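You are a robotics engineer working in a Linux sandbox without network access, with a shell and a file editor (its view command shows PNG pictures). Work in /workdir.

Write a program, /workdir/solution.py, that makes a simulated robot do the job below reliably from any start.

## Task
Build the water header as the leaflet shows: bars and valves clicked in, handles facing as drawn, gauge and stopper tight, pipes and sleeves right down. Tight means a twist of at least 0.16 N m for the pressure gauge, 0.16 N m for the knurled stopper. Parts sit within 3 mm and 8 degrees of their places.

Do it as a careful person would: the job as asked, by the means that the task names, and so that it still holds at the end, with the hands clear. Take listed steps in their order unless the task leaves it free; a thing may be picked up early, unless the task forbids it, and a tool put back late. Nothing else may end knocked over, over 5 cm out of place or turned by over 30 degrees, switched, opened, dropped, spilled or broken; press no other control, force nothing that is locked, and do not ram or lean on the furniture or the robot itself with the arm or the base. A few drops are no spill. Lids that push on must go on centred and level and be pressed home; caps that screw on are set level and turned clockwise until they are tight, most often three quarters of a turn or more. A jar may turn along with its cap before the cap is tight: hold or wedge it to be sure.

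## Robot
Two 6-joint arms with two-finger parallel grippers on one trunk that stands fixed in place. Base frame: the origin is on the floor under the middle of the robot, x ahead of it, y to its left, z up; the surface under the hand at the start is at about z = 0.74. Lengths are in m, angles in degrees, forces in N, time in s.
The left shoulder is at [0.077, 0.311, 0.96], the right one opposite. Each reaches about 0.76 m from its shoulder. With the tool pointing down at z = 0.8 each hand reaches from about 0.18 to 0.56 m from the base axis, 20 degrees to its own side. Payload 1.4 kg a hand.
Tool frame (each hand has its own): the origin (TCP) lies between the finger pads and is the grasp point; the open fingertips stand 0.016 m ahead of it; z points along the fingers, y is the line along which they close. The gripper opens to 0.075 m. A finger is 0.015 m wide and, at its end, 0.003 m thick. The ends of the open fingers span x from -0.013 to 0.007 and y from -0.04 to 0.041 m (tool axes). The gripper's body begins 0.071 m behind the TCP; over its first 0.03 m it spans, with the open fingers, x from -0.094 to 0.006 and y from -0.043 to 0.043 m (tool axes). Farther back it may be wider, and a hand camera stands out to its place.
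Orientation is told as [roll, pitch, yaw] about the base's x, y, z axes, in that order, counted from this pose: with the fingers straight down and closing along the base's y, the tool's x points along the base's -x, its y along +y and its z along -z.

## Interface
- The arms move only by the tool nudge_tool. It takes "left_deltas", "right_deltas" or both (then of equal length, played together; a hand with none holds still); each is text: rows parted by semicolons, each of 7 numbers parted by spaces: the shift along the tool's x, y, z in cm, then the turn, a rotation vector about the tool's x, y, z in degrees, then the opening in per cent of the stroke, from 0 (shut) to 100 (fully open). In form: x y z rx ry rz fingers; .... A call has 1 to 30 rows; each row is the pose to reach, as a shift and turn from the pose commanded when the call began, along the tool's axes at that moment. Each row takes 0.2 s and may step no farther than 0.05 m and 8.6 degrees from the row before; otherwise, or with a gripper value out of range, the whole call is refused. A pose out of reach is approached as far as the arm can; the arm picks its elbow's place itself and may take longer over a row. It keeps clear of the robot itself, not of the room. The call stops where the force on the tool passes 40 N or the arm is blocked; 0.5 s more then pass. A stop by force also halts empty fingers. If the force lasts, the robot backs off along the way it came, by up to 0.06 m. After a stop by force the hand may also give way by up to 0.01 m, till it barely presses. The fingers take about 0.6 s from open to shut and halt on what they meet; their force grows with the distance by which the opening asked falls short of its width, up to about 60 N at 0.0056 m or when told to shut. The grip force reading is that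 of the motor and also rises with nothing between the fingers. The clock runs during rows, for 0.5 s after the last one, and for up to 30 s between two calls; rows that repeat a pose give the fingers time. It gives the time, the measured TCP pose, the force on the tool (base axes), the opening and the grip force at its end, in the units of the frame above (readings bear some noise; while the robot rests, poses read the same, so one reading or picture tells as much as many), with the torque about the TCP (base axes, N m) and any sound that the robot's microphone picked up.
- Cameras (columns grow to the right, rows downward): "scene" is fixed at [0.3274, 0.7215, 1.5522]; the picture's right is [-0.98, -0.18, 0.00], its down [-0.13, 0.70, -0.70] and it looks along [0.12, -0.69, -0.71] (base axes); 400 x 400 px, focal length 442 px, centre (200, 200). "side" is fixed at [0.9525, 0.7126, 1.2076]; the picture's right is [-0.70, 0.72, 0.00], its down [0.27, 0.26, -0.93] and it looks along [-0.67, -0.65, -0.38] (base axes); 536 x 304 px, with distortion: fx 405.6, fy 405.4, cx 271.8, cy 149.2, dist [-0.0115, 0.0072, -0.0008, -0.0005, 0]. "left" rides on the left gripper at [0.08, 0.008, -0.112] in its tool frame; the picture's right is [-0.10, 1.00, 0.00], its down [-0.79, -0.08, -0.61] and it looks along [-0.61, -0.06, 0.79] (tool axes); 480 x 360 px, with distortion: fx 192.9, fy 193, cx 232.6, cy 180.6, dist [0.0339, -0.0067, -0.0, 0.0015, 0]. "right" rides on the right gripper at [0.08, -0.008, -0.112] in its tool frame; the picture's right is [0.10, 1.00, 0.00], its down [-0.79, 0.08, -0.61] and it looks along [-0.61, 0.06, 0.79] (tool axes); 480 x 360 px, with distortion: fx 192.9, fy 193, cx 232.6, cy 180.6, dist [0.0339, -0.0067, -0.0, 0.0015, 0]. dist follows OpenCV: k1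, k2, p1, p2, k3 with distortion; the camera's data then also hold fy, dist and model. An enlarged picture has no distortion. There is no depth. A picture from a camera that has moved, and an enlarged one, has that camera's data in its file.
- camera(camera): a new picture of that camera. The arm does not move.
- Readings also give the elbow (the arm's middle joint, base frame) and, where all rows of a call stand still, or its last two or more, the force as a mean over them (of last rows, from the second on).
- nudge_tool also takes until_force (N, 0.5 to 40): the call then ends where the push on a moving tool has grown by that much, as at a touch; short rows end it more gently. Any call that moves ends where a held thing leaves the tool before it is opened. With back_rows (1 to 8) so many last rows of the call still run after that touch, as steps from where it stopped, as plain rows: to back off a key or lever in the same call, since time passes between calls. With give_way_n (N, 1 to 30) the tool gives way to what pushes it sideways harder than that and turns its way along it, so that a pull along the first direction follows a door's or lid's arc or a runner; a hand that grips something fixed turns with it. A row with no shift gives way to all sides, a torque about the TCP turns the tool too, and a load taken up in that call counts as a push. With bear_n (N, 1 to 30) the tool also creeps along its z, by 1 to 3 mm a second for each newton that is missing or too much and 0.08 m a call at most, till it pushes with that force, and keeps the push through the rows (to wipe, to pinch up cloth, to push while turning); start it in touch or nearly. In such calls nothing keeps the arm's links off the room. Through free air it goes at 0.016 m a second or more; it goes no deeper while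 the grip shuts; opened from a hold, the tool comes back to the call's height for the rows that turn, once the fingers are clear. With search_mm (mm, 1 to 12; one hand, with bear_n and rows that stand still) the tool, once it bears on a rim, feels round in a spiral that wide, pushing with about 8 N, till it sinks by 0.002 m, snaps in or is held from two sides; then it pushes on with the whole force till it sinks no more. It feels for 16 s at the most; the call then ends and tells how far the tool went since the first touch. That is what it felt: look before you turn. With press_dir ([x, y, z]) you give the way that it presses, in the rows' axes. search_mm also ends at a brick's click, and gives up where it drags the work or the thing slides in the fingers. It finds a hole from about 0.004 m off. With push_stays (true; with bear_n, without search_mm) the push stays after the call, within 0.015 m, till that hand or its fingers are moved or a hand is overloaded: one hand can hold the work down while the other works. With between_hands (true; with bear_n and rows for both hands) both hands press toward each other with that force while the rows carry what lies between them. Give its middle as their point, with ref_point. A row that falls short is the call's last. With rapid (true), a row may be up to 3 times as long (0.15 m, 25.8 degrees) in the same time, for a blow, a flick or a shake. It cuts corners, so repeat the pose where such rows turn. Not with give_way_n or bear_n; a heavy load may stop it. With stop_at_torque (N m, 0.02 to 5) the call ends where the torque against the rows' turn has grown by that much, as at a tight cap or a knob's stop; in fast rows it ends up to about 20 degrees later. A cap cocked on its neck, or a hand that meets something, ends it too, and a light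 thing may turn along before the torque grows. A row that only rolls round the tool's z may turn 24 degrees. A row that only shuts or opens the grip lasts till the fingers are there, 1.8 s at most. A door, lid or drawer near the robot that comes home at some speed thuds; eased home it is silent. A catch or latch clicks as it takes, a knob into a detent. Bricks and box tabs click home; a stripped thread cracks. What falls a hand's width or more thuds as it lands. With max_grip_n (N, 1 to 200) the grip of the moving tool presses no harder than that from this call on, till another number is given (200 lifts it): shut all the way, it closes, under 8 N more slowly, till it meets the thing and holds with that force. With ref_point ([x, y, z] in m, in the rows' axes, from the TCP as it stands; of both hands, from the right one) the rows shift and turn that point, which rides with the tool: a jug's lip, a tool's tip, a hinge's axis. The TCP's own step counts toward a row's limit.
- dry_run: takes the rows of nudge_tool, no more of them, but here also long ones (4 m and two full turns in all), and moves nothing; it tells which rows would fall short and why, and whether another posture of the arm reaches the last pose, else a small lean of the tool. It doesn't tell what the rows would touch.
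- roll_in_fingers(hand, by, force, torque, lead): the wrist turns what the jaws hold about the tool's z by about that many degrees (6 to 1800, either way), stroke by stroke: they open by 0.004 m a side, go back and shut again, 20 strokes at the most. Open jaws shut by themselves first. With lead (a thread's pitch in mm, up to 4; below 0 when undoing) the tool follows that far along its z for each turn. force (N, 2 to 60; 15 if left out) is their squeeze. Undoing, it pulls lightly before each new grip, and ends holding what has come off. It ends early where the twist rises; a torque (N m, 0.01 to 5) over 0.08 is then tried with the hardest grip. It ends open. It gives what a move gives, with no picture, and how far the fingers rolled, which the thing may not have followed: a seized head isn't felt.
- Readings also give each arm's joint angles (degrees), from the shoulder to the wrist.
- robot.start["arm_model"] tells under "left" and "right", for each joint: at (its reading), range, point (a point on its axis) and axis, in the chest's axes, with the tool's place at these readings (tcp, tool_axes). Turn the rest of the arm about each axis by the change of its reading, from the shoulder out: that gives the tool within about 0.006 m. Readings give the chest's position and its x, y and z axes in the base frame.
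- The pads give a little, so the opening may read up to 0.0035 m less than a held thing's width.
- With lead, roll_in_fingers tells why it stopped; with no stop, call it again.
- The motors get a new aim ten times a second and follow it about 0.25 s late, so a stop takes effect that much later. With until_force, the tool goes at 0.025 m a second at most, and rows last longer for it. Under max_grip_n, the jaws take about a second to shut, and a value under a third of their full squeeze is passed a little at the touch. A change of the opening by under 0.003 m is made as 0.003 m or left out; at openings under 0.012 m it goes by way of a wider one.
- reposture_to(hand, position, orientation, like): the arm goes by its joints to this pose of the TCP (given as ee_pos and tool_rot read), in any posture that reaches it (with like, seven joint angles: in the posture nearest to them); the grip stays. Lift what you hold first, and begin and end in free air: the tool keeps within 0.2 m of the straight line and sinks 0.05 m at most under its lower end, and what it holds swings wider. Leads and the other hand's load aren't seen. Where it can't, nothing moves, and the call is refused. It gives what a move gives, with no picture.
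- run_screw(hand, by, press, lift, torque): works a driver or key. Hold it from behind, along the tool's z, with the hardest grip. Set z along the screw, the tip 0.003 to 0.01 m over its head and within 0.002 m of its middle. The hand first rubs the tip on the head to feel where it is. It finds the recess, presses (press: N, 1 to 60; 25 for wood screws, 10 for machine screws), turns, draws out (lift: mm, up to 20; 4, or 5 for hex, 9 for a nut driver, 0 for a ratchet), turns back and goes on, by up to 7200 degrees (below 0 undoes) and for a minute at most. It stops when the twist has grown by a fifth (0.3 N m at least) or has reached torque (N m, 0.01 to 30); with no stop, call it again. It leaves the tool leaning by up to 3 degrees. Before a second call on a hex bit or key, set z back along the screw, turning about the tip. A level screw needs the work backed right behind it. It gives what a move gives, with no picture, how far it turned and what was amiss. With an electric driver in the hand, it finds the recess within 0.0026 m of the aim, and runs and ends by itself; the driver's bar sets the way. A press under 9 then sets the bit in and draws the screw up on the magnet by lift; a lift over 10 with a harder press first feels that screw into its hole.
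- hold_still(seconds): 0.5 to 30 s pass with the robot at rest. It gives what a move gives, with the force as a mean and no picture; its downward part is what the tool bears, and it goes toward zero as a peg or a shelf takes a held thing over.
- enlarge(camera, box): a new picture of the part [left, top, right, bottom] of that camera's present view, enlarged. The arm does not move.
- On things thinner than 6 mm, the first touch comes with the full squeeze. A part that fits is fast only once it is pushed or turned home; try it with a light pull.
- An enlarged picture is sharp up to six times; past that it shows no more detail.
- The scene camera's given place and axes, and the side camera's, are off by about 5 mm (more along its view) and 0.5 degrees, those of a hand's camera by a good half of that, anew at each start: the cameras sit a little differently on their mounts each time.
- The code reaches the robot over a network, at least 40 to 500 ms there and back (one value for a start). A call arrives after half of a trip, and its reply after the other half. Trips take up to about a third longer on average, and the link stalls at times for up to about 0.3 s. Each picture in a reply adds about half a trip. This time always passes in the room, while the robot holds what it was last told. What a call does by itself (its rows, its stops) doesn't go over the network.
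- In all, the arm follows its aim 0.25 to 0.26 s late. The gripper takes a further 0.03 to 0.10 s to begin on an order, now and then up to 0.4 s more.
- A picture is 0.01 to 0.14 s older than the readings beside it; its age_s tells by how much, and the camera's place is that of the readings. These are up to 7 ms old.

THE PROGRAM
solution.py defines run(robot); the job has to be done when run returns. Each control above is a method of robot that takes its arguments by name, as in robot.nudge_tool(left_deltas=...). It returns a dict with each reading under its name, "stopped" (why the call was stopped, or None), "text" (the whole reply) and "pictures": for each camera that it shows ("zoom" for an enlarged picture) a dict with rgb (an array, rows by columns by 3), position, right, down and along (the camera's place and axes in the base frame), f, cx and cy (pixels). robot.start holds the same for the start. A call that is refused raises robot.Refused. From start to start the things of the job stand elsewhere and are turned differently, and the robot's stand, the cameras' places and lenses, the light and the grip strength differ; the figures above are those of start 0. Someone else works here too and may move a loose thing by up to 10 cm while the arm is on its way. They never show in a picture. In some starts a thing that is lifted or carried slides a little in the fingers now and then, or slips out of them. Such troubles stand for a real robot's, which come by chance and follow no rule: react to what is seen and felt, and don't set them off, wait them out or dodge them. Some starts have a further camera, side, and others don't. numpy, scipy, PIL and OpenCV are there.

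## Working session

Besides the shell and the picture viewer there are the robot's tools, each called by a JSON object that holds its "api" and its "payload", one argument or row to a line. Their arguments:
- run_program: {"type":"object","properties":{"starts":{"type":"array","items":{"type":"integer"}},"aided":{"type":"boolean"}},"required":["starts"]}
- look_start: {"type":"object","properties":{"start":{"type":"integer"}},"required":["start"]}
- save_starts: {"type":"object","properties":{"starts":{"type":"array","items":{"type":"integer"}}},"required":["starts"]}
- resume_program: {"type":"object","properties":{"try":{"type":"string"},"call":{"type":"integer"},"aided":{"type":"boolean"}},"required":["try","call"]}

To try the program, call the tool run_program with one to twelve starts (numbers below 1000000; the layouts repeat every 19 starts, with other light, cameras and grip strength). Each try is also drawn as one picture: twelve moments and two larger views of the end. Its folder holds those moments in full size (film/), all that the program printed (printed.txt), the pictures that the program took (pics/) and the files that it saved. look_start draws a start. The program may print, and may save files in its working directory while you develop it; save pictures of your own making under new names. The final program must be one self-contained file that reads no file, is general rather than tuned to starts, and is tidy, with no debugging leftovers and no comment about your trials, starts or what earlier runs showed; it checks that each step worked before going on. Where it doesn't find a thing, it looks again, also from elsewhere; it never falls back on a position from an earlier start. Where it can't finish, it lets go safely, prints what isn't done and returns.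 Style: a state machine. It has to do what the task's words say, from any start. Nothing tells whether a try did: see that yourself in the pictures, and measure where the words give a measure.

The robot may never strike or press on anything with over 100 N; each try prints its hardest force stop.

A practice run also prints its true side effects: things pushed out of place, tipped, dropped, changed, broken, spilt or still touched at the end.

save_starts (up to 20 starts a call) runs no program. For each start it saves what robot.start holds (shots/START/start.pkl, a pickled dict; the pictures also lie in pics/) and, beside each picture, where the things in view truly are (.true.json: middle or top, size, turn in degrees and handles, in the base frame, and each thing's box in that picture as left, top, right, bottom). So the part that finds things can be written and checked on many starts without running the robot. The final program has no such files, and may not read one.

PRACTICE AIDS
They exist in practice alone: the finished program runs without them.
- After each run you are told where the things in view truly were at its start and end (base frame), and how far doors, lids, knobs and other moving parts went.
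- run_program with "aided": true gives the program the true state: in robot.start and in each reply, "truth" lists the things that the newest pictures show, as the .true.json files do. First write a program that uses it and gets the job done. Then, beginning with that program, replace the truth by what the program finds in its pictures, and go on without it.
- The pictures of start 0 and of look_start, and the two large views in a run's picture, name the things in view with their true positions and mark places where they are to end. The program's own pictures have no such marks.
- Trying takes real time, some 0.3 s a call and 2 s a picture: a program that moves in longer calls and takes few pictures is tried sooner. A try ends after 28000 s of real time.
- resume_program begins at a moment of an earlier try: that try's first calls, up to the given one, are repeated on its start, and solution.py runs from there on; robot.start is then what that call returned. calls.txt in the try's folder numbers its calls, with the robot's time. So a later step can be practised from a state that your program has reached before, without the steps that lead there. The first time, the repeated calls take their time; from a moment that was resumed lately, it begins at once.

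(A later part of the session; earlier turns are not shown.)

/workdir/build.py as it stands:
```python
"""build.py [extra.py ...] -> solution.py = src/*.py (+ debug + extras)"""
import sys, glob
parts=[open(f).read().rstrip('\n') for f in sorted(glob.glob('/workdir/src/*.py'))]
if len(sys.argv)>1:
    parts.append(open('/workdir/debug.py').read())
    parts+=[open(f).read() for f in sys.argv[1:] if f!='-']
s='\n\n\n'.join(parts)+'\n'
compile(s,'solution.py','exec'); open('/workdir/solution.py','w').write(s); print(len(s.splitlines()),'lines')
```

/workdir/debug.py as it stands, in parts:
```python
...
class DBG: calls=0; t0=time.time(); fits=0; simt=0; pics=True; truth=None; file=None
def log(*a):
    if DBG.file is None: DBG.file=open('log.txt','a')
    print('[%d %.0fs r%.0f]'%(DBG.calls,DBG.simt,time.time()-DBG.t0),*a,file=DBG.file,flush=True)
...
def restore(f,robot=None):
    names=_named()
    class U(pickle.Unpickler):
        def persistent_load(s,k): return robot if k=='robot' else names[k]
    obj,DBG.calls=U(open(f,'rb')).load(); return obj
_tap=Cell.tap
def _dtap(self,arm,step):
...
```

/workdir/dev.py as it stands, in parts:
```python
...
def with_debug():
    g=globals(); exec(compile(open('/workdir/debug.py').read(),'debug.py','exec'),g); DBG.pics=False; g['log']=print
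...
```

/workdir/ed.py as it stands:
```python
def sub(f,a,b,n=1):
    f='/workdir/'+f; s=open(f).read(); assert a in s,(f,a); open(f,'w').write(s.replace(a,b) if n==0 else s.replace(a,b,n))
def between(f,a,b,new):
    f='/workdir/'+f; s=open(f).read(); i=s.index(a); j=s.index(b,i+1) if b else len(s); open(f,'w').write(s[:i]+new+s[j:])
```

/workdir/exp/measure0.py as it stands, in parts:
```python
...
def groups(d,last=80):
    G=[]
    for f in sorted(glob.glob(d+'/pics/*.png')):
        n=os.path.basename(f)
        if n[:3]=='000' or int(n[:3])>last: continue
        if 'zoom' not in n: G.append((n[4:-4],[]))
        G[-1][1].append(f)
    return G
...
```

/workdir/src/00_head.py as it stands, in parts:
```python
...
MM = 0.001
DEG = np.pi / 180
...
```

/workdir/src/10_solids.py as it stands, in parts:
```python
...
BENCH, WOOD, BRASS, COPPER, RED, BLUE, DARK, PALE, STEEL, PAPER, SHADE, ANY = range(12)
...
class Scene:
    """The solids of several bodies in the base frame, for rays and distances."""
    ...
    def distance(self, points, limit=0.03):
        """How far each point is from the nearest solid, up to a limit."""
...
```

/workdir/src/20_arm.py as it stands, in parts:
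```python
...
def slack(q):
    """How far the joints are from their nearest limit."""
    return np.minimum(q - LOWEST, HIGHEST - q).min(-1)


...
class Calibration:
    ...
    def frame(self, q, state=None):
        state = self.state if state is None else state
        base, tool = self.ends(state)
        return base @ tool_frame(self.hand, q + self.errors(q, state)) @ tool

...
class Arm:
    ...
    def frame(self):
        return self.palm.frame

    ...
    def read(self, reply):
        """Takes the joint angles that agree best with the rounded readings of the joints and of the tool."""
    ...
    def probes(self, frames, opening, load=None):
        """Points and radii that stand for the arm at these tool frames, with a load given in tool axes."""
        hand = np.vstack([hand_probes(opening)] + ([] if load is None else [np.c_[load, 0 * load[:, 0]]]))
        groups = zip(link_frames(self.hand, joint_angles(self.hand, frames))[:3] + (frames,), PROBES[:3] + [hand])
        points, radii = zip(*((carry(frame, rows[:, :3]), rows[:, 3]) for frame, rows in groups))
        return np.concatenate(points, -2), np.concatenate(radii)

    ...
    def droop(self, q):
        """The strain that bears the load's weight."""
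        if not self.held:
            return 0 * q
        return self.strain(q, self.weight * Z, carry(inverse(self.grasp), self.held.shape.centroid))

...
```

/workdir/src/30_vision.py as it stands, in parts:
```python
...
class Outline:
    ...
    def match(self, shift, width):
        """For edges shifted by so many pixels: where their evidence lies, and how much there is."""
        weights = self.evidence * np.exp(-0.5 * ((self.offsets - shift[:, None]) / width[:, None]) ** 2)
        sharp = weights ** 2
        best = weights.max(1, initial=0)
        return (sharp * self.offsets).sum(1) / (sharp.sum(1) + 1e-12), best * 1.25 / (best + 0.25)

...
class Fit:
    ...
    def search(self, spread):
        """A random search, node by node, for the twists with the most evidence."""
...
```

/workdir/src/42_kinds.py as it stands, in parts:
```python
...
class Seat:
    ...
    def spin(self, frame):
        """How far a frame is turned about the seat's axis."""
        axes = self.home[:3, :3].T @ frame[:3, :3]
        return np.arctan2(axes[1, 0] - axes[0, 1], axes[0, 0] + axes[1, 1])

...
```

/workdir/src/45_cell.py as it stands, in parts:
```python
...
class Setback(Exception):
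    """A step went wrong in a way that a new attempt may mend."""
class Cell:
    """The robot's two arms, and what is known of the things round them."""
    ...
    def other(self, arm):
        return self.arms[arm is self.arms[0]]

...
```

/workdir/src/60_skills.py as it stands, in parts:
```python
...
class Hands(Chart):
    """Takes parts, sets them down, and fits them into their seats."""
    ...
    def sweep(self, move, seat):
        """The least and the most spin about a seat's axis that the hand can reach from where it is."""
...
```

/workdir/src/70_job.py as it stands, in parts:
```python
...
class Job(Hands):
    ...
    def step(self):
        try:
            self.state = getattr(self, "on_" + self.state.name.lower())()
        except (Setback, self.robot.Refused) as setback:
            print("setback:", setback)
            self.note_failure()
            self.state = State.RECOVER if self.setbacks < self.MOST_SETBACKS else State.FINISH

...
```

```bash
cd /workdir; W=150 ./L 040_start93 | head -90
```

```text
== /workdir/runs/040_start93/log.txt
[0 0s r0] CALIBRATE
[24 26s r34] SURVEY
[60 82s r115]   parts cold bar(390 288 770 t92)52 hot bar(463 430 777 t0)43 red pipe(544 389 796 t0)66 red pipe(550 339 796 t0)67 blue pipe(538 439 79
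[60 82s r115] CHOOSE
[60 82s r117] PICK hot bar(463 430 777 t0) left cost 1.7 w23 at [457.1 427.9 801.1] az -8 tilt 30 -> at [595.4  94.6 827.4] az -15 tilt 30 seat
[64 103s r133]   track hot bar sup 0.65 seen 900 [ 0.2  0.1 -0.1] mm [ 0.  -0.4 -0.1] deg
[66 105s r136]   track hot bar sup 0.64 seen 864 [-0.2 -0.   0. ] mm [ 0.1 -0.1  0. ] deg
[66 105s r136]   approach off [0.  0.5 0. ] mm [-0.2  0.3 -0. ] deg part moved [-0.1  0.3  0.4] mm [ 0.5 -1.   0. ] deg
[68 107s r141]   clasp width 23.4 want 23.2
[70 109s r146]   track hot bar sup 0.64 seen 917 in hand [ 0.   0.1 -0.2] mm [-0.5 -1.   0. ] deg
[70 109s r146] ENTER
[73 113s r155]   track hot bar sup 0.67 seen 921 in hand [-0.1  0.2  0.1] mm [-0.1 -1.7  0.1] deg
[77 120s r169]   watch sup 0.64/0.70 xy -6.0 -5.3 depth -14.7 rot 0.4 1.7 -1.2 land -9.41 -3.88
[80 122s r175]   watch sup 0.65/0.70 xy -2.9 1.0 depth -1.6 rot 0.1 0.5 0.1 
[81 123s r177]   swing -0.6 F [ 6.7 -2.5 -7. ]
[83 123s r178]   watch sup 0.64/0.72 xy -1.0 0.4 depth -9.5 rot -0.2 -0.3 0.1 land -3.26 1.27
[89 127s r189]   watch sup 0.63/0.71 xy 2.7 -0.8 depth -10.9 rot -0.4 -1.2 -0.1 land 0.17 0.26
[90 128s r192]   swing 1.9 F [-2.6  0.4 -2.5]
[92 128s r193]   watch sup 0.64/0.69 xy 0.3 0.4 depth 0.2 rot -0.1 -0.1 -0.1 
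[93 131s r199]   shove 14 stop None
[95 131s r201]   watch sup 0.59/0.68 xy 0.4 2.5 depth 16.2 rot 1.3 -1.9 0.1 
[99 135s r210]   watch sup 0.66/0.70 xy -9.3 5.8 depth -1.9 rot 0.0 -2.0 0.3 
[100 136s r213]   swing -0.6 F [14.8 -5.3 -4.1]
[102 136s r215]   watch sup 0.65/0.70 xy -10.6 6.3 depth -2.0 rot 0.1 -2.0 0.3 
[103 138s r217]   swing -0.6 F [12.6 -4.9 -4.3]
[105 138s r218]   watch sup 0.65/0.69 xy -11.3 6.6 depth -1.8 rot 0.1 -1.7 0.3 
[106 139s r220]   swing -0.6 F [14.9 -6.1 -3.1]
[108 139s r222]   watch sup 0.65/0.69 xy -13.6 7.6 depth -1.8 rot 0.3 -1.4 0.3 
[109 140s r224]   swing -0.6 F [ 5.3 -1.5 -6.3]
[111 140s r226]   watch sup 0.64/0.69 xy -17.9 9.3 depth -1.9 rot 0.4 -0.9 0.4 
[112 142s r229]   swing -0.6 F [ 6.7 -2.9 -5.9]
[114 142s r231]   watch sup 0.65/0.69 xy -21.6 10.6 depth -2.2 rot 0.6 -0.4 0.4 land -22.14 10.86
[115 143s r233]   swing -0.6 F [13.3 -5.3 -4.2]
[117 143s r234]   watch sup 0.66/0.72 xy -24.6 11.6 depth -2.4 rot 0.7 -0.1 0.4 land -25.26 11.90
[118 144s r237]   swing 1.1 F [ 4.9 -1.4  6.8]
[120 144s r239]   watch sup 0.66/0.70 xy -24.7 11.8 depth -1.3 rot 0.2 -0.6 0.3 
[124 149s r249]   watch sup 0.67/0.70 xy -17.0 7.1 depth -1.7 rot 0.3 1.0 -0.0 
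[125 150s r252]   swing -0.6 F [-2.4  0.7 -6.4]
[127 150s r255]   watch sup 0.66/0.71 xy -20.5 8.1 depth -2.8 rot 0.5 1.7 0.0 land -21.14 8.43
[128 152s r256]   swing -0.6 F [ 1.9 -0.9 -6.3]
[130 152s r258]   watch sup 0.67/0.69 xy -21.6 8.7 depth -2.9 rot 0.6 2.0 0.0 land -22.29 8.99
[131 153s r260]   swing -0.6 F [ 9.4 -4.2 -3.7]
[133 153s r262]   watch sup 0.67/0.71 xy -24.2 9.5 depth -2.8 rot 0.8 2.5 0.0 land -24.92 9.76
[134 154s r263]   swing -0.6 F [11.4 -3.9 -3.2]
[136 154s r265]   watch sup 0.66/0.72 xy -27.5 10.6 depth -3.5 rot 1.0 2.9 0.0 land -28.39 11.00
[142 158s r275]   watch sup 0.67/0.69 xy -19.5 7.9 depth -1.7 rot 0.2 1.7 -0.0 
[143 160s r278]   swing -0.6 F [ 9.8 -4.  -4.4]
[145 160s r280]   watch sup 0.67/0.70 xy -21.7 8.5 depth -2.0 rot 0.4 1.9 -0.0 
[146 161s r282]   swing 1.1 F [-2.2  1.   3.4]
[148 161s r284]   watch sup 0.67/0.68 xy -21.7 8.6 depth -1.7 rot 0.3 2.0 -0.0 
[152 165s r292]   watch sup 0.67/0.71 xy -27.3 10.2 depth -2.2 rot 0.3 2.2 0.2 land -27.80 10.39
[153 167s r295]   swing -0.6 F [ 6.6 -2.3 -3.9]
[155 167s r297]   watch sup 0.66/0.70 xy -27.4 10.3 depth -2.3 rot 0.3 2.2 0.2 land -27.95 10.50
[156 168s r298]   swing -0.6 F [ 7.8 -2.6 -3.9]
[158 168s r300]   watch sup 0.67/0.70 xy -27.4 10.3 depth -2.3 rot 0.3 2.2 0.2 land -27.98 10.52
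[159 169s r302]   swing -0.6 F [ 9.3 -3.5 -4.5]
[161 169s r304]   watch sup 0.66/0.71 xy -27.5 10.3 depth -2.3 rot 0.3 2.3 0.2 land -28.04 10.57
[162 170s r306]   swing -0.6 F [ 4.2 -1.4 -5.2]
[164 170s r307]   watch sup 0.67/0.72 xy -27.6 10.3 depth -2.3 rot 0.3 2.2 0.2 land -28.13 10.58
[165 172s r309]   swing -0.6 F [11.2 -3.7 -3.2]
[167 172s r311]   watch sup 0.66/0.71 xy -27.8 10.4 depth -2.4 rot 0.3 2.3 0.2 land -28.42 10.68
[168 173s r312]   swing -0.6 F [ 8.9 -4.  -4.1]
[170 173s r314]   watch sup 0.67/0.71 xy -27.9 10.5 depth -2.4 rot 0.3 2.3 0.2 land -28.47 10.72
[171 175s r317]   swing 1.1 F [-8.8  3.6  3.1]
[173 175s r318]   watch sup 0.67/0.72 xy -27.8 10.6 depth -2.2 rot 0.3 2.3 0.2 land -28.35 10.79
[177 180s r330]   watch sup 0.64/0.74 xy -52.7 22.5 depth 38.7 rot 5.6 11.8 -0.7 
[178 181s r333]   swing -0.6 F [ 0.9 -1.1 -6.3]
[180 181s r334]   watch sup 0.64/0.75 xy -51.9 22.3 depth 39.1 rot 5.1 12.3 -0.9 
[181 182s r337]   swing -0.6 F [ 3.1 -1.7 -6.2]
[183 182s r338]   watch sup 0.65/0.75 xy -51.8 22.3 depth 38.9 rot 5.0 12.4 -0.9 
[184 184s r341]   swing -0.6 F [ 1.3 -0.2 -6.4]
[186 184s r343]   watch sup 0.64/0.75 xy -51.7 22.3 depth 38.7 rot 5.0 12.4 -0.9 
[187 185s r345]   swing -0.6 F [ 1.6 -0.9 -5.5]
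[189 185s r347]   watch sup 0.65/0.74 xy -51.8 22.3 depth 38.5 rot 5.2 12.4 -0.9 
[190 186s r350]   swing -0.6 F [ 1.2 -0.1 -5.4]
[192 186s r352]   watch sup 0.64/0.74 xy -51.7 22.3 depth 38.3 rot 5.2 12.3 -0.8 
[193 188s r354]   swing -0.6 F [ 1.9  0.3 -6.7]
[195 188s r355]   watch sup 0.64/0.74 xy -51.9 22.4 depth 38.1 rot 5.2 12.3 -0.8 
[196 189s r358]   swing -3.4 F [10.  -3.1 -5.5]
[198 189s r362]   watch sup 0.64/0.72 xy -50.0 21.7 depth 29.1 rot 5.0 11.5 -0.8 
[202 195s r379]   watch sup 0.61/0.71 xy -33.5 11.7 depth 16.8 rot 1.6 5.9 -0.0 
[203 196s r382]   swing -0.6 F [ 8.6 -3.8 -5.2]
[205 196s r384]   watch sup 0.55/0.34 xy -38.1 12.9 depth 22.2 rot 2.4 8.0 -0.1 
[206 198s r386]   swing -0.6 F [ 4.7 -2.  -5.7]
[208 198s r388]   watch sup 0.62/0.71 xy -40.6 14.1 depth 24.9 rot 2.5 7.7 -0.1 
[209 199s r391]   swing -0.6 F [12.9 -4.2 -5.1]
[211 199s r394]   watch sup 0.63/0.74 xy -45.2 16.0 depth 31.2 rot 2.8 9.0 -0.1 
[212 200s r396]   swing -0.6 F [11.9 -4.1 -3.8]
[214 200s r398]   watch sup 0.63/0.74 xy -45.0 15.9 depth 31.0 rot 2.9 9.1 -0.1 
```

```bash
cd /workdir && cat > S <<'EOF'
#!/usr/bin/env python
"""S run [from [to]] : compact log. env V=1 shows watches"""
import sys,glob,re,os
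V=int(os.environ.get('V',0)); a=int(sys.argv[2]) if len(sys.argv)>2 else 0; b=int(sys.argv[3]) if len(sys.argv)>3 else 1e9
for f in sorted(glob.glob('/workdir/runs/%s*/log.txt'%sys.argv[1])):
    out=['== '+f.split('/')[-2]]; w=0
    for l in open(f):
        m=re.match(r'\[(\d+) (\d+)s r(\d+)\] (.*)',l)
        if not m: out.append(l.rstrip()[:160]); continue
        n,t,r,s=int(m[1]),m[2],m[3],m[4].strip()
        if not a<=n<=b: continue
        k=s.split()[0]
        def add(x): out[-1]+=' '+x
        def num(x): return re.sub(r'(?<![\d])0\.','.',x).replace('-.0 ','0 ')
        if k=='PICK':
            p=re.match(r'PICK (.*?)\((.*?)\) (.)\w+ cost (\S+) (w\d+) at .*? az (\S+) tilt (\S+) -> .*? az (\S+) tilt (\S+) (\w+)',s)
            out.append('%d %ss %s(%s) %s c%s %s %s/%s>%s/%s%s:'%(n,t,*p.groups()[:9],'' if p[10]=='seat' else ' BENCH'))
        elif k in('CHOOSE','ENTER','SET_DOWN','CHECK','CALIBRATE'): 
            if V and k in('ENTER','CHECK'): add('%s@%d'%(k[0],n))
        elif k=='FASTEN': add('|F@%d'%n)
        elif k=='watch':
            p=re.match(r'watch sup (\S+) xy (\S+) (\S+) depth (\S+) rot (\S+) (\S+) (\S+)(?: land (\S+) (\S+))?',s); w+=1
            if V>1: out.append(num('  %d s%s (%s %s d%s r%s %s %s)'%(n,*p.groups()[:7])+(' L%s %s'%p.groups()[7:] if p[8] else '')))
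            elif V: add(num('L(%s %s)'%p.groups()[7:] if p[8] else '(%s %s d%s)'%p.groups()[1:4]))
            elif after: add(num('(%s %s d%s)'%p.groups()[1:4]))
            else: add('.')
        elif k=='track':
            if V>1: out.append('  %d '%n+num(re.sub(r' +',' ',s)))
            elif V or float(re.search(r'sup (\S+)',s)[1])<.45: add('t'+num(re.search(r'sup (\S+)',s)[1]))
        elif k=='swing': add('v' if float(s.split()[1])>0 else '^')
        elif k=='shove': add('P'+s.split()[1]+('!' if 'None' not in s else ''))
        elif k=='stroke': add(num('%s:%s'%(s.split()[4],s.split()[6])))
        elif k=='call':
            x=s.split('|')[1]
            for key,short in(('heard: ',None),('blocked','BLK'),('out of reach','OOR'),('passed','FORCE')):
                if key in x: add(short or re.search(r'heard: ([^/]*)',x)[1].strip().upper())
            if not re.search('heard|blocked|out of reach',x): add('{%d %s}'%(n,x[:110]))
        elif k in('approach','clasp'):
            if V>1: out.append('  %d '%n+num(re.sub(r' +',' ',s)))
        elif k=='parts': out.append('  parts '+(s[6:] if V else ' '.join(x for x in re.findall(r'\w[\w ]*\(.*?\)\d+',s[6:]) if int(x.split(')')[1])<25 or ' t0)' not in x)+' '+s[s.index('MISSING'):]))
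        elif k=='examine': add(num('EX '+re.sub(r'examine (\w)\w+ .*?sup (\S+) seen (\S+) xy (.*) depth (.*) rot (.*) filled (\w).*',r'\1 s\2/\3 (\4 d\5 r\6) \7',s)))
        else: out.append('%d %ss r%s %s'%(n,t,r,s[:150]))
        after=k in('swing','shove') and not s.startswith('swing -')
    print('\n'.join(out))
EOF
chmod +x S; ./S 040_start40; ./S 040_start41;  ./S 040_start46
```

```text
== 040_start40
24 26s r36 SURVEY
  parts cold bar(334 303 762 t93)32 MISSING []
64 87s hot bar(507 298 777 t0) l c1.9 w23 -48/30>-30/30: . . . . ^ . . . . v (-2.0 1.8 d-3.1) . . v (-.3 -.2 d-1.3) P14 (.3 3.9 d16.3) . . . ^ . ^ . ^ . ^ . v (-.1 .8 d8.9) |F@171 P14 (.2 .5 d17.1) SNAP P22 (.5 .1 d18.2) EX T s.68/1321 (.6 .2 d18.2 r-.1 .5 -.3) T
182 206s cold bar(334 303 762 t94) r c6.1 w23 43/45>157/31 BENCH: BLK
207 248s cold bar(309 -149 761 t0) r c0.1 w23 32/10>30/10: . . . v (-.4 -.5 d7.1) |F@240 SNAP P14 (-.1 .0 d18.0) EX T s.60/1842 (-.1 0 d18.0 r.0 -.1 -.1) T
248 290s stopper(588 -400 759 t0) r c3.1 w27 -14/25>44/25: . . . . . . . ^ . v (2.9 1.4 d-13.0) . . . . v (2.3 .7 d-18.2) . . v (.7 .3 d-12.8) . . v (1.0 .4 d-3.6) . . v (1.6 .6 d-9.1) . . . . . v (.8 .4 d-12.9)
399 415s r778 *** SETBACK the stopper doesn't go into its seat
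399 415s r778 RECOVER
407 435s r813 SURVEY
  parts  MISSING []
448 501s stopper(352 168 756 t0) r c1.1 w27 60/30>15/30: . . . . . . . ^ . v (-4.8 -2.2 d-2.4) . . . . . . . v (.2 .5 d-13.0) . v (-.6 .4 d-6.7) . . . . . . v (1.5 .7 d-11.8) . . . . . . . v (.3 -.1 d-11.0) . . . . . . . v (.9 .7 d-13.4)
653 674s r1218 *** SETBACK the stopper doesn't go into its seat
653 674s r1218 RECOVER
661 692s r1247 SURVEY
  parts  MISSING []
702 758s stopper(347 160 755 t0) l c1.5 w27 -60/45>-15/45: . . ^ . . . . . . v (11.7 17.9 d-4.3) . . . . . . . v (13.3 14.5 d-10.9) . . . . . . . v (12.9 17.4 d-4.3) . . . . . . . v (13.9 14.3 d-9.4) . . . . . . . v (11.6 15.2 d4.2) . ^ . . . . . . v (14.0 20.5 d10.7)
975 1083s r1891 *** SETBACK the stopper doesn't go into its seat
975 1083s r1891 RECOVER
983 1100s r1918 SURVEY
  parts  MISSING []
1024 1163s stopper(361 9 756 t0) l c2.2 w27 -45/50>-30/50:
1039 1208s r2058 *** SETBACK the fingers didn't close on the stopper as they should
1039 1208s r2058 END done 2 of 19
== 040_start41
24 30s r36 SURVEY
  parts hot bar(491 383 777 t1)31 cold bar(367 255 761 t89)27 blue valve(446 -304 779 t0)24 sleeve(491 -48 760 t0)22 MISSING ['gauge']
64 100s sleeve(491 -48 760 t0) r c1.8 w19 0/10>45/10 BENCH:
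86 160s hot bar(491 383 777 t1) l c0.8 w23 -22/20>-30/20: . . ^ . . ^ . . . v (-.6 .7 d-1.0) P14 (.4 .5 d16.3) |F@136 SNAP P14 (.8 .2 d18.6) EX T s.60/1623 (.6 .0 d18.4 r.0 .2 -.1) T
144 220s cold bar(367 255 762 t91) r c5.5 w23 22/51>150/40 BENCH:
169 262s cold bar(260 8 761 t0) l c0.1 w23 -59/10>-30/10: . . . . ^ . . . . v (-.3 1.7 d12.9) |F@225 SNAP P14 (.1 .5 d18.7) EX T s.57/1908 (.2 .3 d18.7 r-.3 .3 -.3) T
233 332s stopper(752 -305 754 t0) r c2.7 w27 0/50>59/50: t.09
240 346s r567 *** SETBACK the stopper doesn't show where it should
240 346s r567 RECOVER
240 346s r567 SURVEY
  parts stopper(721 -303 758 t113)26 sleeve(395 -214 764 t0)19 MISSING ['gauge']
280 419s r681 INSPECT stopper(721 -303 758 t113) q 0.26
  parts sleeve(395 -214 764 t0)19 stopper(731 -309 752 t62)34 MISSING ['gauge']
290 461s stopper(731 -309 752 t62) r c10.3 w27 -28/48>-150/15 BENCH:
314 502s stopper(296 -159 755 t0) l c0.8 w27 -59/30>-16/30: . . . . v (1.0 -.6 d7.3) |F@352 0:.08 14:.14 14:.13 14:.14 14:.11 14:.11 14:.09 14:.14 14:.13 14:.12 14:.12 14:.10 14:.09 14:.13 14:.12 14:.16 19:.16 25:.15 14:.30 19:.30 25:.38 27:.37 EX F s.64/209 (.3 -2.7 d11.2 r-4.1 .5 .0) F
467 763s r1167 *** SETBACK the stopper isn't in its seat
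467 763s r1167 RECOVER
467 763s r1167 SURVEY
  parts blue valve(463 -204 778 t0)23 gauge(735 -163 761 t0)15 sleeve(496 -449 757 t45)19 MISSING ['stopper']
505 833s r1278 INSPECT gauge(735 -163 761 t0) q 0.15
  parts blue valve(463 -204 778 t0)23 sleeve(496 -449 757 t45)19 gauge(735 -162 762 t0)11 MISSING ['stopper']
515 881s gauge(735 -162 762 t0) r c1.7 w47 -0/55>59/55: {529  stopped in row 6 (right hand): the held thing left the tool; the commanded pose is now the measured one}
529 911s r1370 *** SETBACK the right arm was stopped on its way
529 911s r1370 RECOVER
530 912s r1371 SURVEY
  parts gauge(701 -124 763 t89)35 blue valve(463 -205 778 t0)24 red valve(430 -402 780 t0)21 blue valve(446 -304 779 t0)20 MISSING ['stopper']
568 983s r1484 SURVEY
  parts gauge(702 -125 763 t89)39 blue valve(462 -205 778 t0)23 blue valve(445 -304 779 t0)23 sleeve(300 -80 750 t83)28 MISSING ['stopper']
608 1079s r1617 SURVEY
  parts gauge(701 -124 763 t89)40 blue valve(454 -253 778 t0)24 MISSING ['stopper']
644 1162s r1727 SURVEY
  parts gauge(702 -124 763 t89)37 sleeve(301 -79 748 t0)18 MISSING ['stopper']
682 1252s r1840 INSPECT gauge(702 -124 763 t89) q 0.37
  parts sleeve(301 -79 748 t0)18 gauge(697 -129 766 t90)17 MISSING ['stopper']
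691 1292s gauge(697 -129 766 t90) r c10.4 w47 2/33>90/10 BENCH:
717 1348s gauge(254 135 763 t90) l c1.6 w47 90/35>-15/55: . . . . . . ^ . . v (11.4 -4.8 d-.8) . ^ . . . . . . v (1.8 -.2 d5.7) |F@807 0:.11 POP BLK 8:.14 OOR 8:.14 BLK 8:.19 11:.11 SNAP OOR 8:.15 BLK 8:.19 11:.11 8:.15 BLK 8:.08 {860  stopped in row 18 (left hand): the held thing left the tool; the commanded pose is now the measured one} 8:.11 BLK 8:.22 11:.10 BLK 8:.10 POP FORCE 8:-.28 BLK 8:1.58 FORCE {890  stopped in row 7 (left hand): the force on the tool passed its limit at 40 N (the readings are from after the} 9:1.85 EX T s.54/394 (0 .7 d6.6 r-.4 .5 -.0) F
906 1668s gauge(456 -49 818 t0) r c0.2 w47 58/10>56/11: . |F@922 0:.06 8:.09 8:.10 8:.11 8:.14 11:.11 8:.23 11:.30 12:.29 16:.30 16:.44 EX T s.71/478 (-.2 -.1 d9.7 r-.4 .7 -.0) T
982 1828s red valve(437 -351 778 t1) r c1.6 w24 7/45>15/45: . . . . ^ . . . . v (-.6 1.0 d-2.8) SNAP P10 (-.5 .3 d12.8) |F@1046 P10 (-.4 .0 d12.6) EX F s.25/328 (-.7 .2 d19.4 r1.3 -.3 1.4) T
1066 1925s r2877 *** SETBACK the red valve isn't in its seat
1066 1925s r2877 END done 3 of 19
== 040_start46
24 34s r40 SURVEY
  parts cold bar(303 261 760 t71)52 blue valve(594 -65 769 t35)30 red valve(589 -438 753 t90)34 MISSING []
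60 97s hot bar(440 392 778 t0) l c2.0 w23 -3/35>-14/35: . . . . v (.2 -.2 d.4) P14 (.2 3.5 d16.7) . ^ . ^ . ^ . ^ . ^ . ^ . v (.6 7.4 d15.9) . ^ . ^ . ^ . ^ . ^ . ^ . v (.3 9.7 d16.2) . ^ . ^ . ^ . ^ . ^ . ^ . v (-17.4 11.7 d-1.8) . ^ . . ^ . ^ . ^ . ^ . ^ . . ^ . ^ . ^ . ^ . ^ . ^ . ^ .
222 269s r510 *** SETBACK the hot bar doesn't go into its seat
222 269s r510 RECOVER
230 293s r560 SURVEY
  parts cold bar(302 261 760 t70)51 hot bar(316 13 762 t1)42 blue valve(554 -175 779 t0)22 blue valve(594 -66 769 t35)19 red valve(555 -275 779 t0)19 red valve(591 -440 753 t91)17 blue valve(554 -225 779 t0)19 sleeve(484 -126 764 t0)14 sleeve(486 -327 764 t0)14 sleeve(485 -277 764 t0)11 MISSING ['sleeve', 'sleeve']
257 346s hot bar(316 13 762 t1) l c2.4 w23 -77/35>-44/35: . . . . . v (.2 .4 d1.2) P14 (.2 2.3 d15.8) |F@297 P14 (.5 2.3 d15.8) P22 (.6 2.2 d15.9) BLK P28! (.6 2.0 d16.1) BLK P34! (.5 1.9 d16.0) SNAP OOR P40! (.4 .1 d18.1) BLK EX T s.57/1191 (.5 .2 d18.1 r0 -.5 -.0) T
317 441s cold bar(302 261 761 t70) l c7.4 w23 -161/33>-136/34 BENCH:
344 491s cold bar(321 172 761 t1) l c0.6 w23 -29/21>-29/20: . . . . v (.4 .5 d1.2) P14 (.3 .2 d17.8) |F@381 P14 (.4 .2 d17.9) P22 (.5 .0 d17.9) SNAP P28 (.7 .5 d19.1) EX T s.65/1866 (.7 .4 d19.1 r-.1 -.3 -.0) T
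395 555s stopper(636 -274 759 t1) r c5.2 w27 59/49>60/50: . . . ^ . . . . v (-.4 -.8 d4.7) |F@445 0:.06 14:.11 14:.26 19:.13 14:.11 14:.12 14:.12 14:.15 19:.15 25:.16 34:.10 14:.11 14:.10 14:.09 14:.13 14:.13 14:.10 14:.14 19:.12 14:.15 19:.13 14:.10 14:.10 14:.11 14:.14 19:.11 14:.15 19:.15 25:.13 OOR 14:.12 OOR
597 898s r1539 *** SETBACK the stopper is no longer between the fingers
597 898s r1539 RECOVER EX T s.66/195 (.4 .1 d9.2 r1.0 -1.4 -.0) T
607 910s stopper(609 27 829 t2) l c0.9 w27 -4/45>1/44: t.31 t.32 . |F@623 0:.10 14:.08 14:.11 14:.21
645 993s r1664 *** SETBACK the stopper is no longer between the fingers
645 993s r1664 RECOVER EX T s.62/170 (1.4 -1.2 d11.4 r-3.8 -1.2 .0) T
650 998s stopper(610 27 827 t3) l c1.6 w27 -27/57>-29/54: . |F@668 0:.11 14:.25 19:.30 25:.42 27:.36 EX T s.71/185 (-.7 -.4 d10.3 r.5 -.6 -.0) T
698 1084s gauge(634 -174 767 t1) r c0.8 w47 14/31>61/30: . . ^ . . . . v (.7 .7 d.1) . . . v (.3 -.1 d-2.8) . . . . . . . v (-2.7 -1.8 d-3.5) . . v (.3 .5 d.2) . . . v (-2.1 -1.9 d-1.4) . . . . . . . v (.2 -.5 d-4.8)
866 1263s r2111 *** SETBACK the gauge doesn't go into its seat
866 1263s r2111 END done 3 of 19
```

```bash
cd /workdir && V=2 ./S 040_start40 248 345 | cut -c1-130; grep "swing" runs/040_start40/log.txt | sed -n 10,18p
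```

```text
== 040_start40 EX T s.60/1842 (-.1 0 d18.0 r.0 -.1 -.1) T
248 290s stopper(588 -400 759 t0) r c3.1 w27 -14/25>44/25:
  253 track stopper sup .71 seen 108 [-2. -.1 1.5] mm [ .4 -.4 -.1] deg
  255 track stopper sup .77 seen 104 [-1.4 .8 .6] mm [.1 .8 .3] deg
  258 approach off [-.1 . -1. ] mm [ .2 -.5 .1] deg part moved [-3.4 . 3.6] mm [.7 .1 .1] deg
  260 clasp width 28.5 want 27.4
  262 track stopper sup .81 seen 116 in hand [-1.4 -.9 -1.1] mm [ 1.1 .5 -.5] deg E@262
  265 track stopper sup .77 seen 114 in hand [-1.7 -1. -.7] mm [ 1.2 .3 -.6] deg
  269 s.68/.64 (-4.2 4.9 d-24.8 r.4 -1.2 -.0) L-9.43 2.28
  272 s.73/.63 (-2.7 -.1 d-13.0 r.2 -.7 .0) L-5.61 -1.54
  276 s.74/.67 (2.8 1.2 d-14.2 r.1 -1.9 .0) L-.35 -.33
  282 s.75/.65 (.9 .0 d-12.1 r0 -1.2 -.0) L-1.91 -1.30
  288 s.77/.65 (1.9 .3 d-8.4 r.1 -1.5 -.0) L-.05 -.60
  294 s.70/.63 (.4 .0 d-4.8 r.2 -.9 -.0) L-.74 -.50
  299 s.70/.59 (-.1 -.1 d-1.8 r.4 -.5 .0) ^
  302 s.71/.66 (7.0 3.4 d-35.8 r2.0 -4.2 -.0) L-.47 -.23 v
  305 s.71/.68 (2.9 1.4 d-13.0 r.6 -2.0 -.0) L-.10 -.00
  309 s.71/.69 (.5 1.4 d-23.8 r.8 -1.2 -.0) L-4.71 -1.18
  314 s.71/.68 (5.3 2.1 d-25.1 r1.0 -2.2 -.0) L-.09 -.53
  320 s.68/.68 (4.9 3.1 d-25.5 r1.2 -2.1 -.0) L-.64 .44
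  326 s.67/.68 (5.7 2.7 d-25.3 r1.2 -2.9 -.0) L.23 .05 v
  329 s.71/.69 (2.3 .7 d-18.2 r.5 -2.6 -.0) L-1.73 -1.26
  333 s.73/.68 (4.6 3.1 d-30.5 r1.0 -2.9 -.0) L-1.83 -.04
  339 s.72/.67 (6.5 3.0 d-31.7 r1.6 -3.5 -.0) L-.18 -.31 v
  342 s.69/.68 (.7 .3 d-12.8 r.1 -1.6 -.0) L-2.22 -1.13
[300 342s r628]   swing -0.6 F [ 6.5  2.4 -0.4]
[303 344s r632]   swing 4.7 F [-0.4 -0.4  1.9]
[327 362s r669]   swing 3.6 F [0.4 1.4 2.8]
[340 372s r689]   swing 4.3 F [-2.  -0.8  1.7]
[353 382s r711]   swing 3.9 F [-4.4 -1.6  0.3]
[366 391s r732]   swing 2.1 F [-3.5 -0.1  1.4]
[396 413s r773]   swing 3.8 F [-1.8 -0.1  0.7]
[500 568s r1006]   swing -0.6 F [7.1 3.8 0.6]
[503 569s r1010]   swing 4.8 F [1.  0.1 1.7]
```

```bash
cd /workdir && V=2 ./S 040_start40 702 775 | cut -c1-130; V=2 ./S 040_start41 717 815 | cut -c1-130
```

```text
== 040_start40
  parts red pipe(562 228 796 t0)61 red pipe(546 180 796 t0)54 blue pipe(593 322 796 t0)49 blue pipe(578 275 796 t0)46 blue pipe(60
702 758s stopper(347 160 755 t0) l c1.5 w27 -60/45>-15/45:
  706 track stopper sup .61 seen 116 [-.4 .6 .5] mm [-.6 -.4 -.1] deg
  708 track stopper sup .56 seen 113 [ .6 .3 -.4] mm [-.7 -.2 -.1] deg
  712 approach off [ .5 5.5 -.9] mm [-.9 2.5 -.9] deg part moved [-1.1 5.3 1.5] mm [-1.5 -1.4 -.2] deg
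  714 clasp width 28.3 want 27.4
  716 track stopper sup .68 seen 94 in hand [-4.8 1.2 2.8] mm [-1.9 -2.7 1.8] deg E@716
  719 track stopper sup .52 seen 133 in hand [-5.3 1.5 6.6] mm [-1.7 6.8 1.4] deg
  723 s.49/.64 (7.9 -2.2 d-43.1 r-1.2 1.2 .0) L1.58 3.13
  726 s.67/.63 (4.4 7.2 d-1.3 r-.1 1.6 .0) ^
  729 s.60/.65 (8.2 6.5 d-18.3 r-1.5 .0 .0) L5.22 8.88
  735 s.55/.68 (9.7 .7 d-21.5 r-1.9 -1.3 .0) L6.21 3.49
  741 s.59/.65 (9.4 6.9 d-15.8 r-1.1 -.2 .0) L6.71 8.90
  747 s.66/.65 (9.3 7.8 d-15.8 r-.3 -.7 -.0) L6.68 9.79
  753 s.66/.65 (9.8 9.5 d-14.3 r-.6 -.5 .0) L7.35 11.33
  759 s.65/.64 (12.0 11.7 d-12.3 r-.7 -.5 -.0) L9.93 13.28 v
  762 s.65/.66 (11.7 17.9 d-4.3 r1.3 1.7 .0) L10.99 18.45
  766 s.65/.65 (7.8 8.5 d-14.4 r-.6 -2.0 .0) L5.44 10.31
  772 s.64/.65 (13.3 13.2 d-13.8 r-1.8 -1.3 -.0) L10.97 14.92
== 040_start41
  717 track gauge sup .51 seen 334 [-.2 .2 .3] mm [1. . .2] deg
717 1348s gauge(254 135 763 t90) l c1.6 w47 90/35>-15/55:
  723 track gauge sup .82 seen 205 [-.1 .3 .5] mm [-.2 . .3] deg
  725 track gauge sup .70 seen 157 [ .2 .4 -.1] mm [-.6 -. .2] deg
  729 approach off [ 1.4 .4 -.4] mm [ 1.1 -1. -.7] deg part moved [1.9 1.6 .9] mm [ 1.1 -. -.2] deg
  731 clasp width 46.7 want 46.6
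  733 track gauge sup .77 seen 136 in hand [-3.2 -.7 -.3] mm [ .3 -1.4 -.4] deg E@733
  737 track gauge sup .78 seen 132 in hand [-3. -.4 -.5] mm [ .3 -1.3 -.4] deg
  741 s.55/.35 (3.8 1.4 d-25.6 r0 1.1 .0) L-1.36 6.89
  744 s.57/.33 (5.1 2.6 d-8.7 r-.9 -.9 -.0) L3.31 4.62
  749 s.56/.33 (.5 -2.7 d-5.9 r-1.0 .2 -.0) L-.71 -1.32
  752 s.57/.34 (2.4 -.3 d-5.9 r-.6 -.1 -.0) L1.09 1.02
  758 s.53/.34 (2.6 -.5 d-4.1 r-.8 -.3 .0) L1.73 .46
  764 s.50/.33 (.4 .8 d-1.0 r-.4 .6 .0) ^
  767 s.55/.36 (2.6 -.8 d-9.2 r-.9 0 -.0) L.67 1.21
  773 s.55/.35 (4.7 -.2 d-8.4 r-.9 -.3 -.0) L2.91 1.61 v
  776 s.55/.33 (11.4 -4.8 d-.8 r-1.8 -1.7 -.0)
  780 s.50/.33 (2.5 6.8 d-.9 r.4 -.5 .0) ^
  783 s.55/.35 (5.0 4.7 d-15.9 r-.4 -1.5 -.0) L1.68 8.07
  789 s.56/.35 (2.9 -2.0 d-17.6 r-1.3 -1.3 .0) L-.69 1.74
  794 s.54/.35 (6.6 -4.2 d-19.6 r-2.9 -2.8 .0) L2.60 -.18
  797 s.54/.35 (4.0 -4.2 d-17.1 r-2.3 -2.0 .0) L.52 -.66
  801 s.60/.35 (3.4 -2.7 d-15.4 r-.7 -1.1 .0) L.18 .56
  804 s.58/.35 (3.2 -2.4 d-14.5 r-.7 -.6 -.0) L.10 .67 v
  807 s.46/.31 (1.8 -.2 d5.7 r-1.1 -1.2 -.0) |F@807 0:.11 POP BLK
```

```bash
cd /workdir && ls runs/040_start40/fit | tr '\n' ' ' | grep -o "07[3-6][0-9]_..jpg" | tr '\n' ' '; ./M 3 0.8 runs/040_start40/fit/0747_0.jpg runs/040_start40/fit/0747_1.jpg runs/040_start40/fit/0721_0.jpg runs/040_start41/fit/0758_0.jpg runs/040_start41/fit/0758_1.jpg runs/040_start41/fit/0739_0.jpg
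```

```text
0735_0.jpg 0735_1.jpg 0741_0.jpg 0741_1.jpg 0747_0.jpg 0747_1.jpg 0753_0.jpg 0753_1.jpg 0759_0.jpg 0759_1.jpg 0762_0.jpg 0762_1.jpg 0766_0.jpg 0766_1.jpg 
```

View /workdir/tmp/m.png

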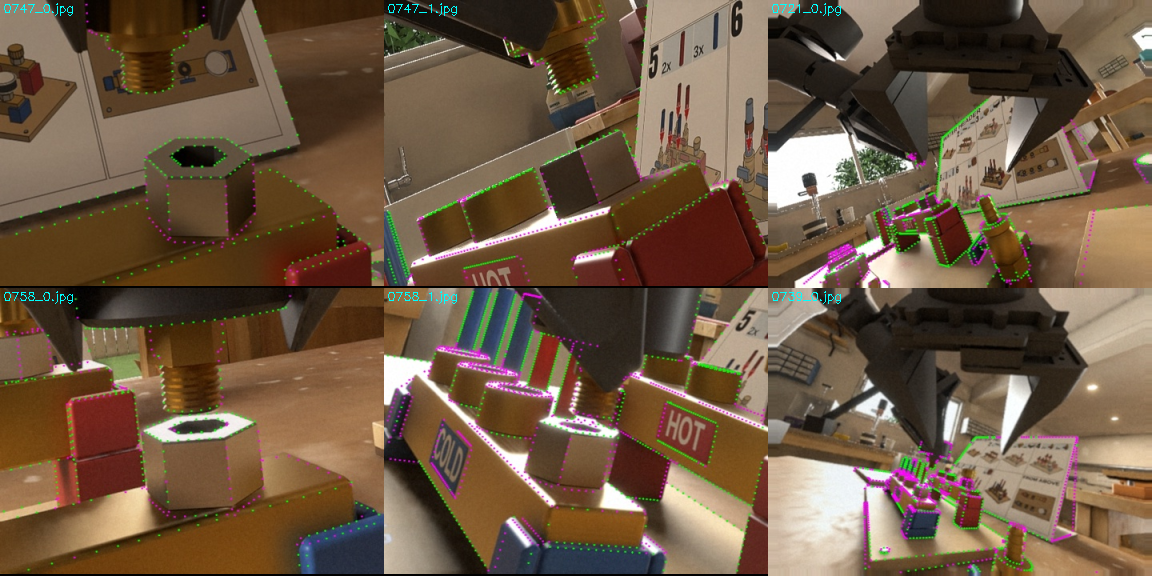

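```bash
cd /workdir && cat > tmp/a.py <<'EOF'
exec(open('/workdir/dev.py').read()); with_debug()
def show(f):
    j=restore(f); print(f.split('runs/')[1])
    for a in j.arms:
        o=j.other(a); P,R=a.probes(a.frame[None],a.opening); 
        print(' ',a.hand,'q',(a.q/DEG).round(0),'slack %.0f'%(slack(a.q)/DEG),'to other %.0f'%((Scene(o.bodies).distance(P,.2)-R).min()/MM),'to things',{b.name:int((Scene([b]).distance(P,.1)-R).min()/MM) for b in j.things if b is not a.held and (Scene([b]).distance(P,.1)-R).min()<.02})
        print('     lag',(a.lag/DEG).round(1).tolist(),'stick',(a.sticking/DEG).round(1).tolist())
    return j
for r,ns in(('040_start40',('0399_REC','0653_REC','0975_REC')),('040_start41',('0807_FAS',)),('040_start46',('0866_END','0597_REC'))):
    for n in ns: j=show(glob.glob('/workdir/runs/%s/ck/%s*'%(r,n))[0])
j=restore(glob.glob('/workdir/runs/040_start41/ck/0807*')[0]); m=j.move; print(j.sweep(m,j.seat)/DEG, j.seat.spin(m.end)/DEG)
EOF
python tmp/a.py; grep -h "joints allow" -r runs/0[23]*/log.txt | head -2 | cut -c1-300; grep -h "out of reach" runs/040*/log.txt | cut -c1-330 | head -8
```

```text
040_start40/ck/0399_RECOVER.pkl
  left q [-37.  37. 114. -37.  -1.  12.] slack 51 to other 26 to things {}
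     lag [[-0.6, -1.5, -1.6, -0.7, -0.5, -0.7], [0.4, 0.7, 0.8, 0.6, 0.8, 0.3]] stick [[0.8, 2.5, 1.6, 3.6, 1.5, 1.1], [0.4, 2.5, 1.6, 1.2, 0.3, 0.9]]
  right q [ 23.  49.  57.  49. -10. -16.] slack 35 to other -3 to things {}
     lag [[-0.3, -2.5, -0.7, -1.8, -0.9, -0.8], [0.2, -1.1, 1.3, 0.3, 0.6, 0.7]] stick [[0.4, 2.5, 1.6, 0.5, 0.9, 0.8], [0.4, 3.0, 1.6, 2.5, 1.3, 1.3]]
040_start40/ck/0653_RECOVER.pkl
  left q [-34.  33. 118. -39.  14.  16.] slack 49 to other 28 to things {'cold bar': 19}
     lag [[-0.7, -2.4, -0.2, -1.3, -0.4, -0.7], [0.2, 0.3, 1.2, 0.8, 0.7, 0.6]] stick [[0.8, 2.5, 1.6, 3.6, 1.5, 1.1], [0.4, 2.5, 1.6, 1.2, 0.3, 0.9]]
  right q [25. 39. 75. 33.  2.  4.] slack 53 to other 12 to things {}
     lag [[-0.2, -3.1, -1.2, -1.4, -0.7, -0.7], [0.4, -0.4, 2.1, 1.1, 0.7, 0.9]] stick [[0.4, 3.1, 1.6, 1.7, 0.9, 0.9], [0.4, 2.8, 1.6, 1.7, 1.2, 1.0]]
040_start40/ck/0975_RECOVER.pkl
  left q [-32.  49.  74.  10.   4.  -1.] slack 52 to other 75 to things {}
     lag [[-0.8, -1.6, -0.5, -1.1, -1.0, -1.3], [0.3, -0.8, 1.0, 0.7, 0.7, 0.2]] stick [[20.5, 2.5, 1.6, 0.1, 0.7, 0.3], [0.4, 2.5, 1.6, 1.2, -0.2, 0.6]]
  right q [ -0.  43. 102. -10. -53.  -5.] slack 35 to other 77 to things {'blue valve': 16}
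     lag [[-0.4, -1.5, -0.7, -1.3, -1.0, -1.0], [0.6, 1.2, 1.2, 0.5, 0.9, 1.0]] stick [[0.4, 3.1, 1.6, 1.7, 0.9, 0.9], [0.4, 2.8, 1.6, 1.7, 1.2, 1.0]]
040_start41/ck/0807_FASTEN.pkl
  left q [-45.  36. 110. -18. -15. -10.] slack 65 to other 36 to things {'cold bar': 7}
     lag [[-0.8, -0.7, -0.1, -1.1, -0.7, -1.2], [0.1, 2.2, 1.1, 1.1, 1.0, 0.4]] stick [[1.4, 2.9, 1.6, 1.7, 1.2, 0.9], [0.4, 4.4, 1.6, 2.3, 0.1, 0.8]]
  right q [  7.  13. 147. -40. -40. -26.] slack 28 to other 49 to things {}
     lag [[-0.3, -1.1, -1.0, -1.2, -0.9, -0.8], [0.3, 1.3, 0.9, 0.9, 0.6, 0.6]] stick [[0.5, 2.5, 1.6, 1.4, 0.2, 1.0], [0.5, 2.8, 1.6, 2.6, 1.8, 0.9]]
040_start46/ck/0866_END.pkl
  left q [-37.  30. 149. -75.  -2.  -3.] slack 13 to other 45 to things {}
     lag [[-0.2, -1.5, -0.7, -1.1, -0.9, -0.8], [0.4, 1.1, 0.6, 0.8, 0.9, 0.7]] stick [[0.6, 2.6, 1.6, 1.4, 1.2, 0.9], [0.4, 2.5, 1.6, 1.5, 1.1, 0.6]]
  right q [ 30.  49.  64.  41. -15. -27.] slack 42 to other 68 to things {}
     lag [[-0.3, -2.6, -0.5, -1.4, -0.8, -0.7], [0.3, -0.1, 2.0, 0.6, 0.7, 0.5]] stick [[0.4, 3.0, 1.6, 1.7, 1.2, 0.3], [0.9, 2.4, 1.6, 1.7, 1.0, 0.9]]
040_start46/ck/0597_RECOVER.pkl
  left q [-17.  39. 124. -62.  24.  -4.] slack 26 to other 32 to things {}
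     lag [[-0.2, -1.6, -0.7, -1.1, -0.8, -0.8], [0.4, 1.0, 0.9, 0.6, 1.0, 0.9]] stick [[0.4, 2.2, 1.6, 1.6, 1.1, 0.9], [0.4, 2.8, 1.6, 1.3, 0.8, 0.7]]
  right q [ 26.  79.  16.  43. -23. -22.] slack -6 to other 28 to things {'stopper': 6}
     lag [[-0.2, -0.2, -2.9, -0.7, -0.9, -0.9], [0.2, 3.0, -0.7, 0.7, 0.5, 0.5]] stick [[0.4, 2.5, 1.6, 1.1, 1.0, 1.2], [0.9, 2.5, 1.6, 1.4, 1.0, -0.0]]
[-104.59   -2.59] -15.264480374196275
[822 1486s r2217]    call nudge_tool left {'max_grip_n': 200} F [2.2, 0.2, 0.1] w 0.0621 | left hand out of reach, approached as far as the arm can: row 1 (row 1: the arm can't take that pose from this posture; short by 0.0 m and 4.0 degrees)
[837 1521s r2271]    call nudge_tool left {'max_grip_n': 200} F [1.6, 0.0, -0.8] w 0.0621 | left hand out of reach, approached as far as the arm can: row 1 (row 1: the arm can't take that pose from this posture; short by 0.0 m and 4.0 degrees)
[310 435s r815]    call nudge_tool left {} F [-2.9, 5.9, 24.2] w 0.0237 | left hand out of reach, approached as far as the arm can: row 4 (row 4: the arm would meet the other arm; short by 0.025 m and 4.0 degrees) / heard: snap
[310 435s r815]   shove 40 stop out of reach
[595 894s r1534]    call nudge_tool right {'max_grip_n': 200} F [-1.8, -1.4, 0.1] w 0.0429 | right hand out of reach, approached as far as the arm can: row 1 (row 1: the arm can't take that pose from this posture; short by 0.0 m and 5.0 degrees)
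[596 895s r1536]    call nudge_tool right {} F [-0.7, 0.1, -0.2] w 0.0429 | right hand out of reach, approached as far as the arm can: row 4 (row 4: the arm is stretched; short by 0.003 m and 7.0 degrees)
```

```bash
cd /workdir && python - <<'EOF'
from ed import *
sub('debug.py',"_tap=Cell.tap","""_strive=Cell.strive
def _dstrive(self,arm,aims,**k):
    q=arm.q; lag=arm.lag.copy(); dr=arm.droop(q); import sys; who=sys._getframe(1).f_code.co_name; _strive(self,arm,aims,**k)
    with open('trace.pkl','ab') as f: pickle.dump(dict(n=DBG.calls,who=who,hand=arm.hand,aims=np.array(aims),q0=q,q1=arm.q,lag=lag,stick=arm.sticking.copy(),droop=dr,F=arm.force,T=arm.torque,stop=self.stopped,held=arm.held and arm.held.name,text=[l for l in self.text.split('\\n') if l and not l.startswith(('left_','right_','chest','truth','stops so far'))]),f)
Cell.strive=_dstrive
_tap=Cell.tap""")
open('exp/x2.py','w').write('''DBG.resume='/workdir/runs/040_start40/ck/0262_ENTER.pkl'
def hook(j):
    _l=Hands.line_up; n=[0]
    def l(s,*a):
        n[0]+=1
        if n[0]==3: raise Setback('enough')
        _l(s,*a)
    Hands.line_up=l; j.step(); return True
DBG.hook=hook
''')
EOF
cat > TR <<'EOF'
#!/usr/bin/env python
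"""TR run from to [who]"""
import pickle,sys,glob,numpy as np
np.set_printoptions(precision=1,suppress=True,linewidth=200,floatmode='fixed')
def load(run):
    f=open(glob.glob('/workdir/runs/%s*/trace.pkl'%run)[0],'rb'); out=[]
    while True:
        try: out.append(pickle.load(f))
        except EOFError: return out
D=np.pi/180
def s(v,p=1): return ' '.join('%*.*f'%(p+3,p,x) if abs(x)>=.5*10**-p else ' '*(p+2)+'.' for x in v/D)
if __name__=='__main__':
  for r in load(sys.argv[1]):
    if int(sys.argv[2])<=r['n']<=int(sys.argv[3]) and (len(sys.argv)<5 or r['who'] in sys.argv[4]):
        print(r['n'],r['hand'][0],r['who'][:5].ljust(5),'pk',s(r['aims'][0]-r['q0']) if r['who'] in('tap',) else ' '*29,'|mv',s(r['q1']-r['q0'],2),'|lag',s(r['aims'][-1]-r['q1']-r['droop']),*[t[:60] for t in r['text'] if 'time_s' not in t])
EOF
chmod +x TR; python build.py exp/x2.py
```

```text
2759 lines
```

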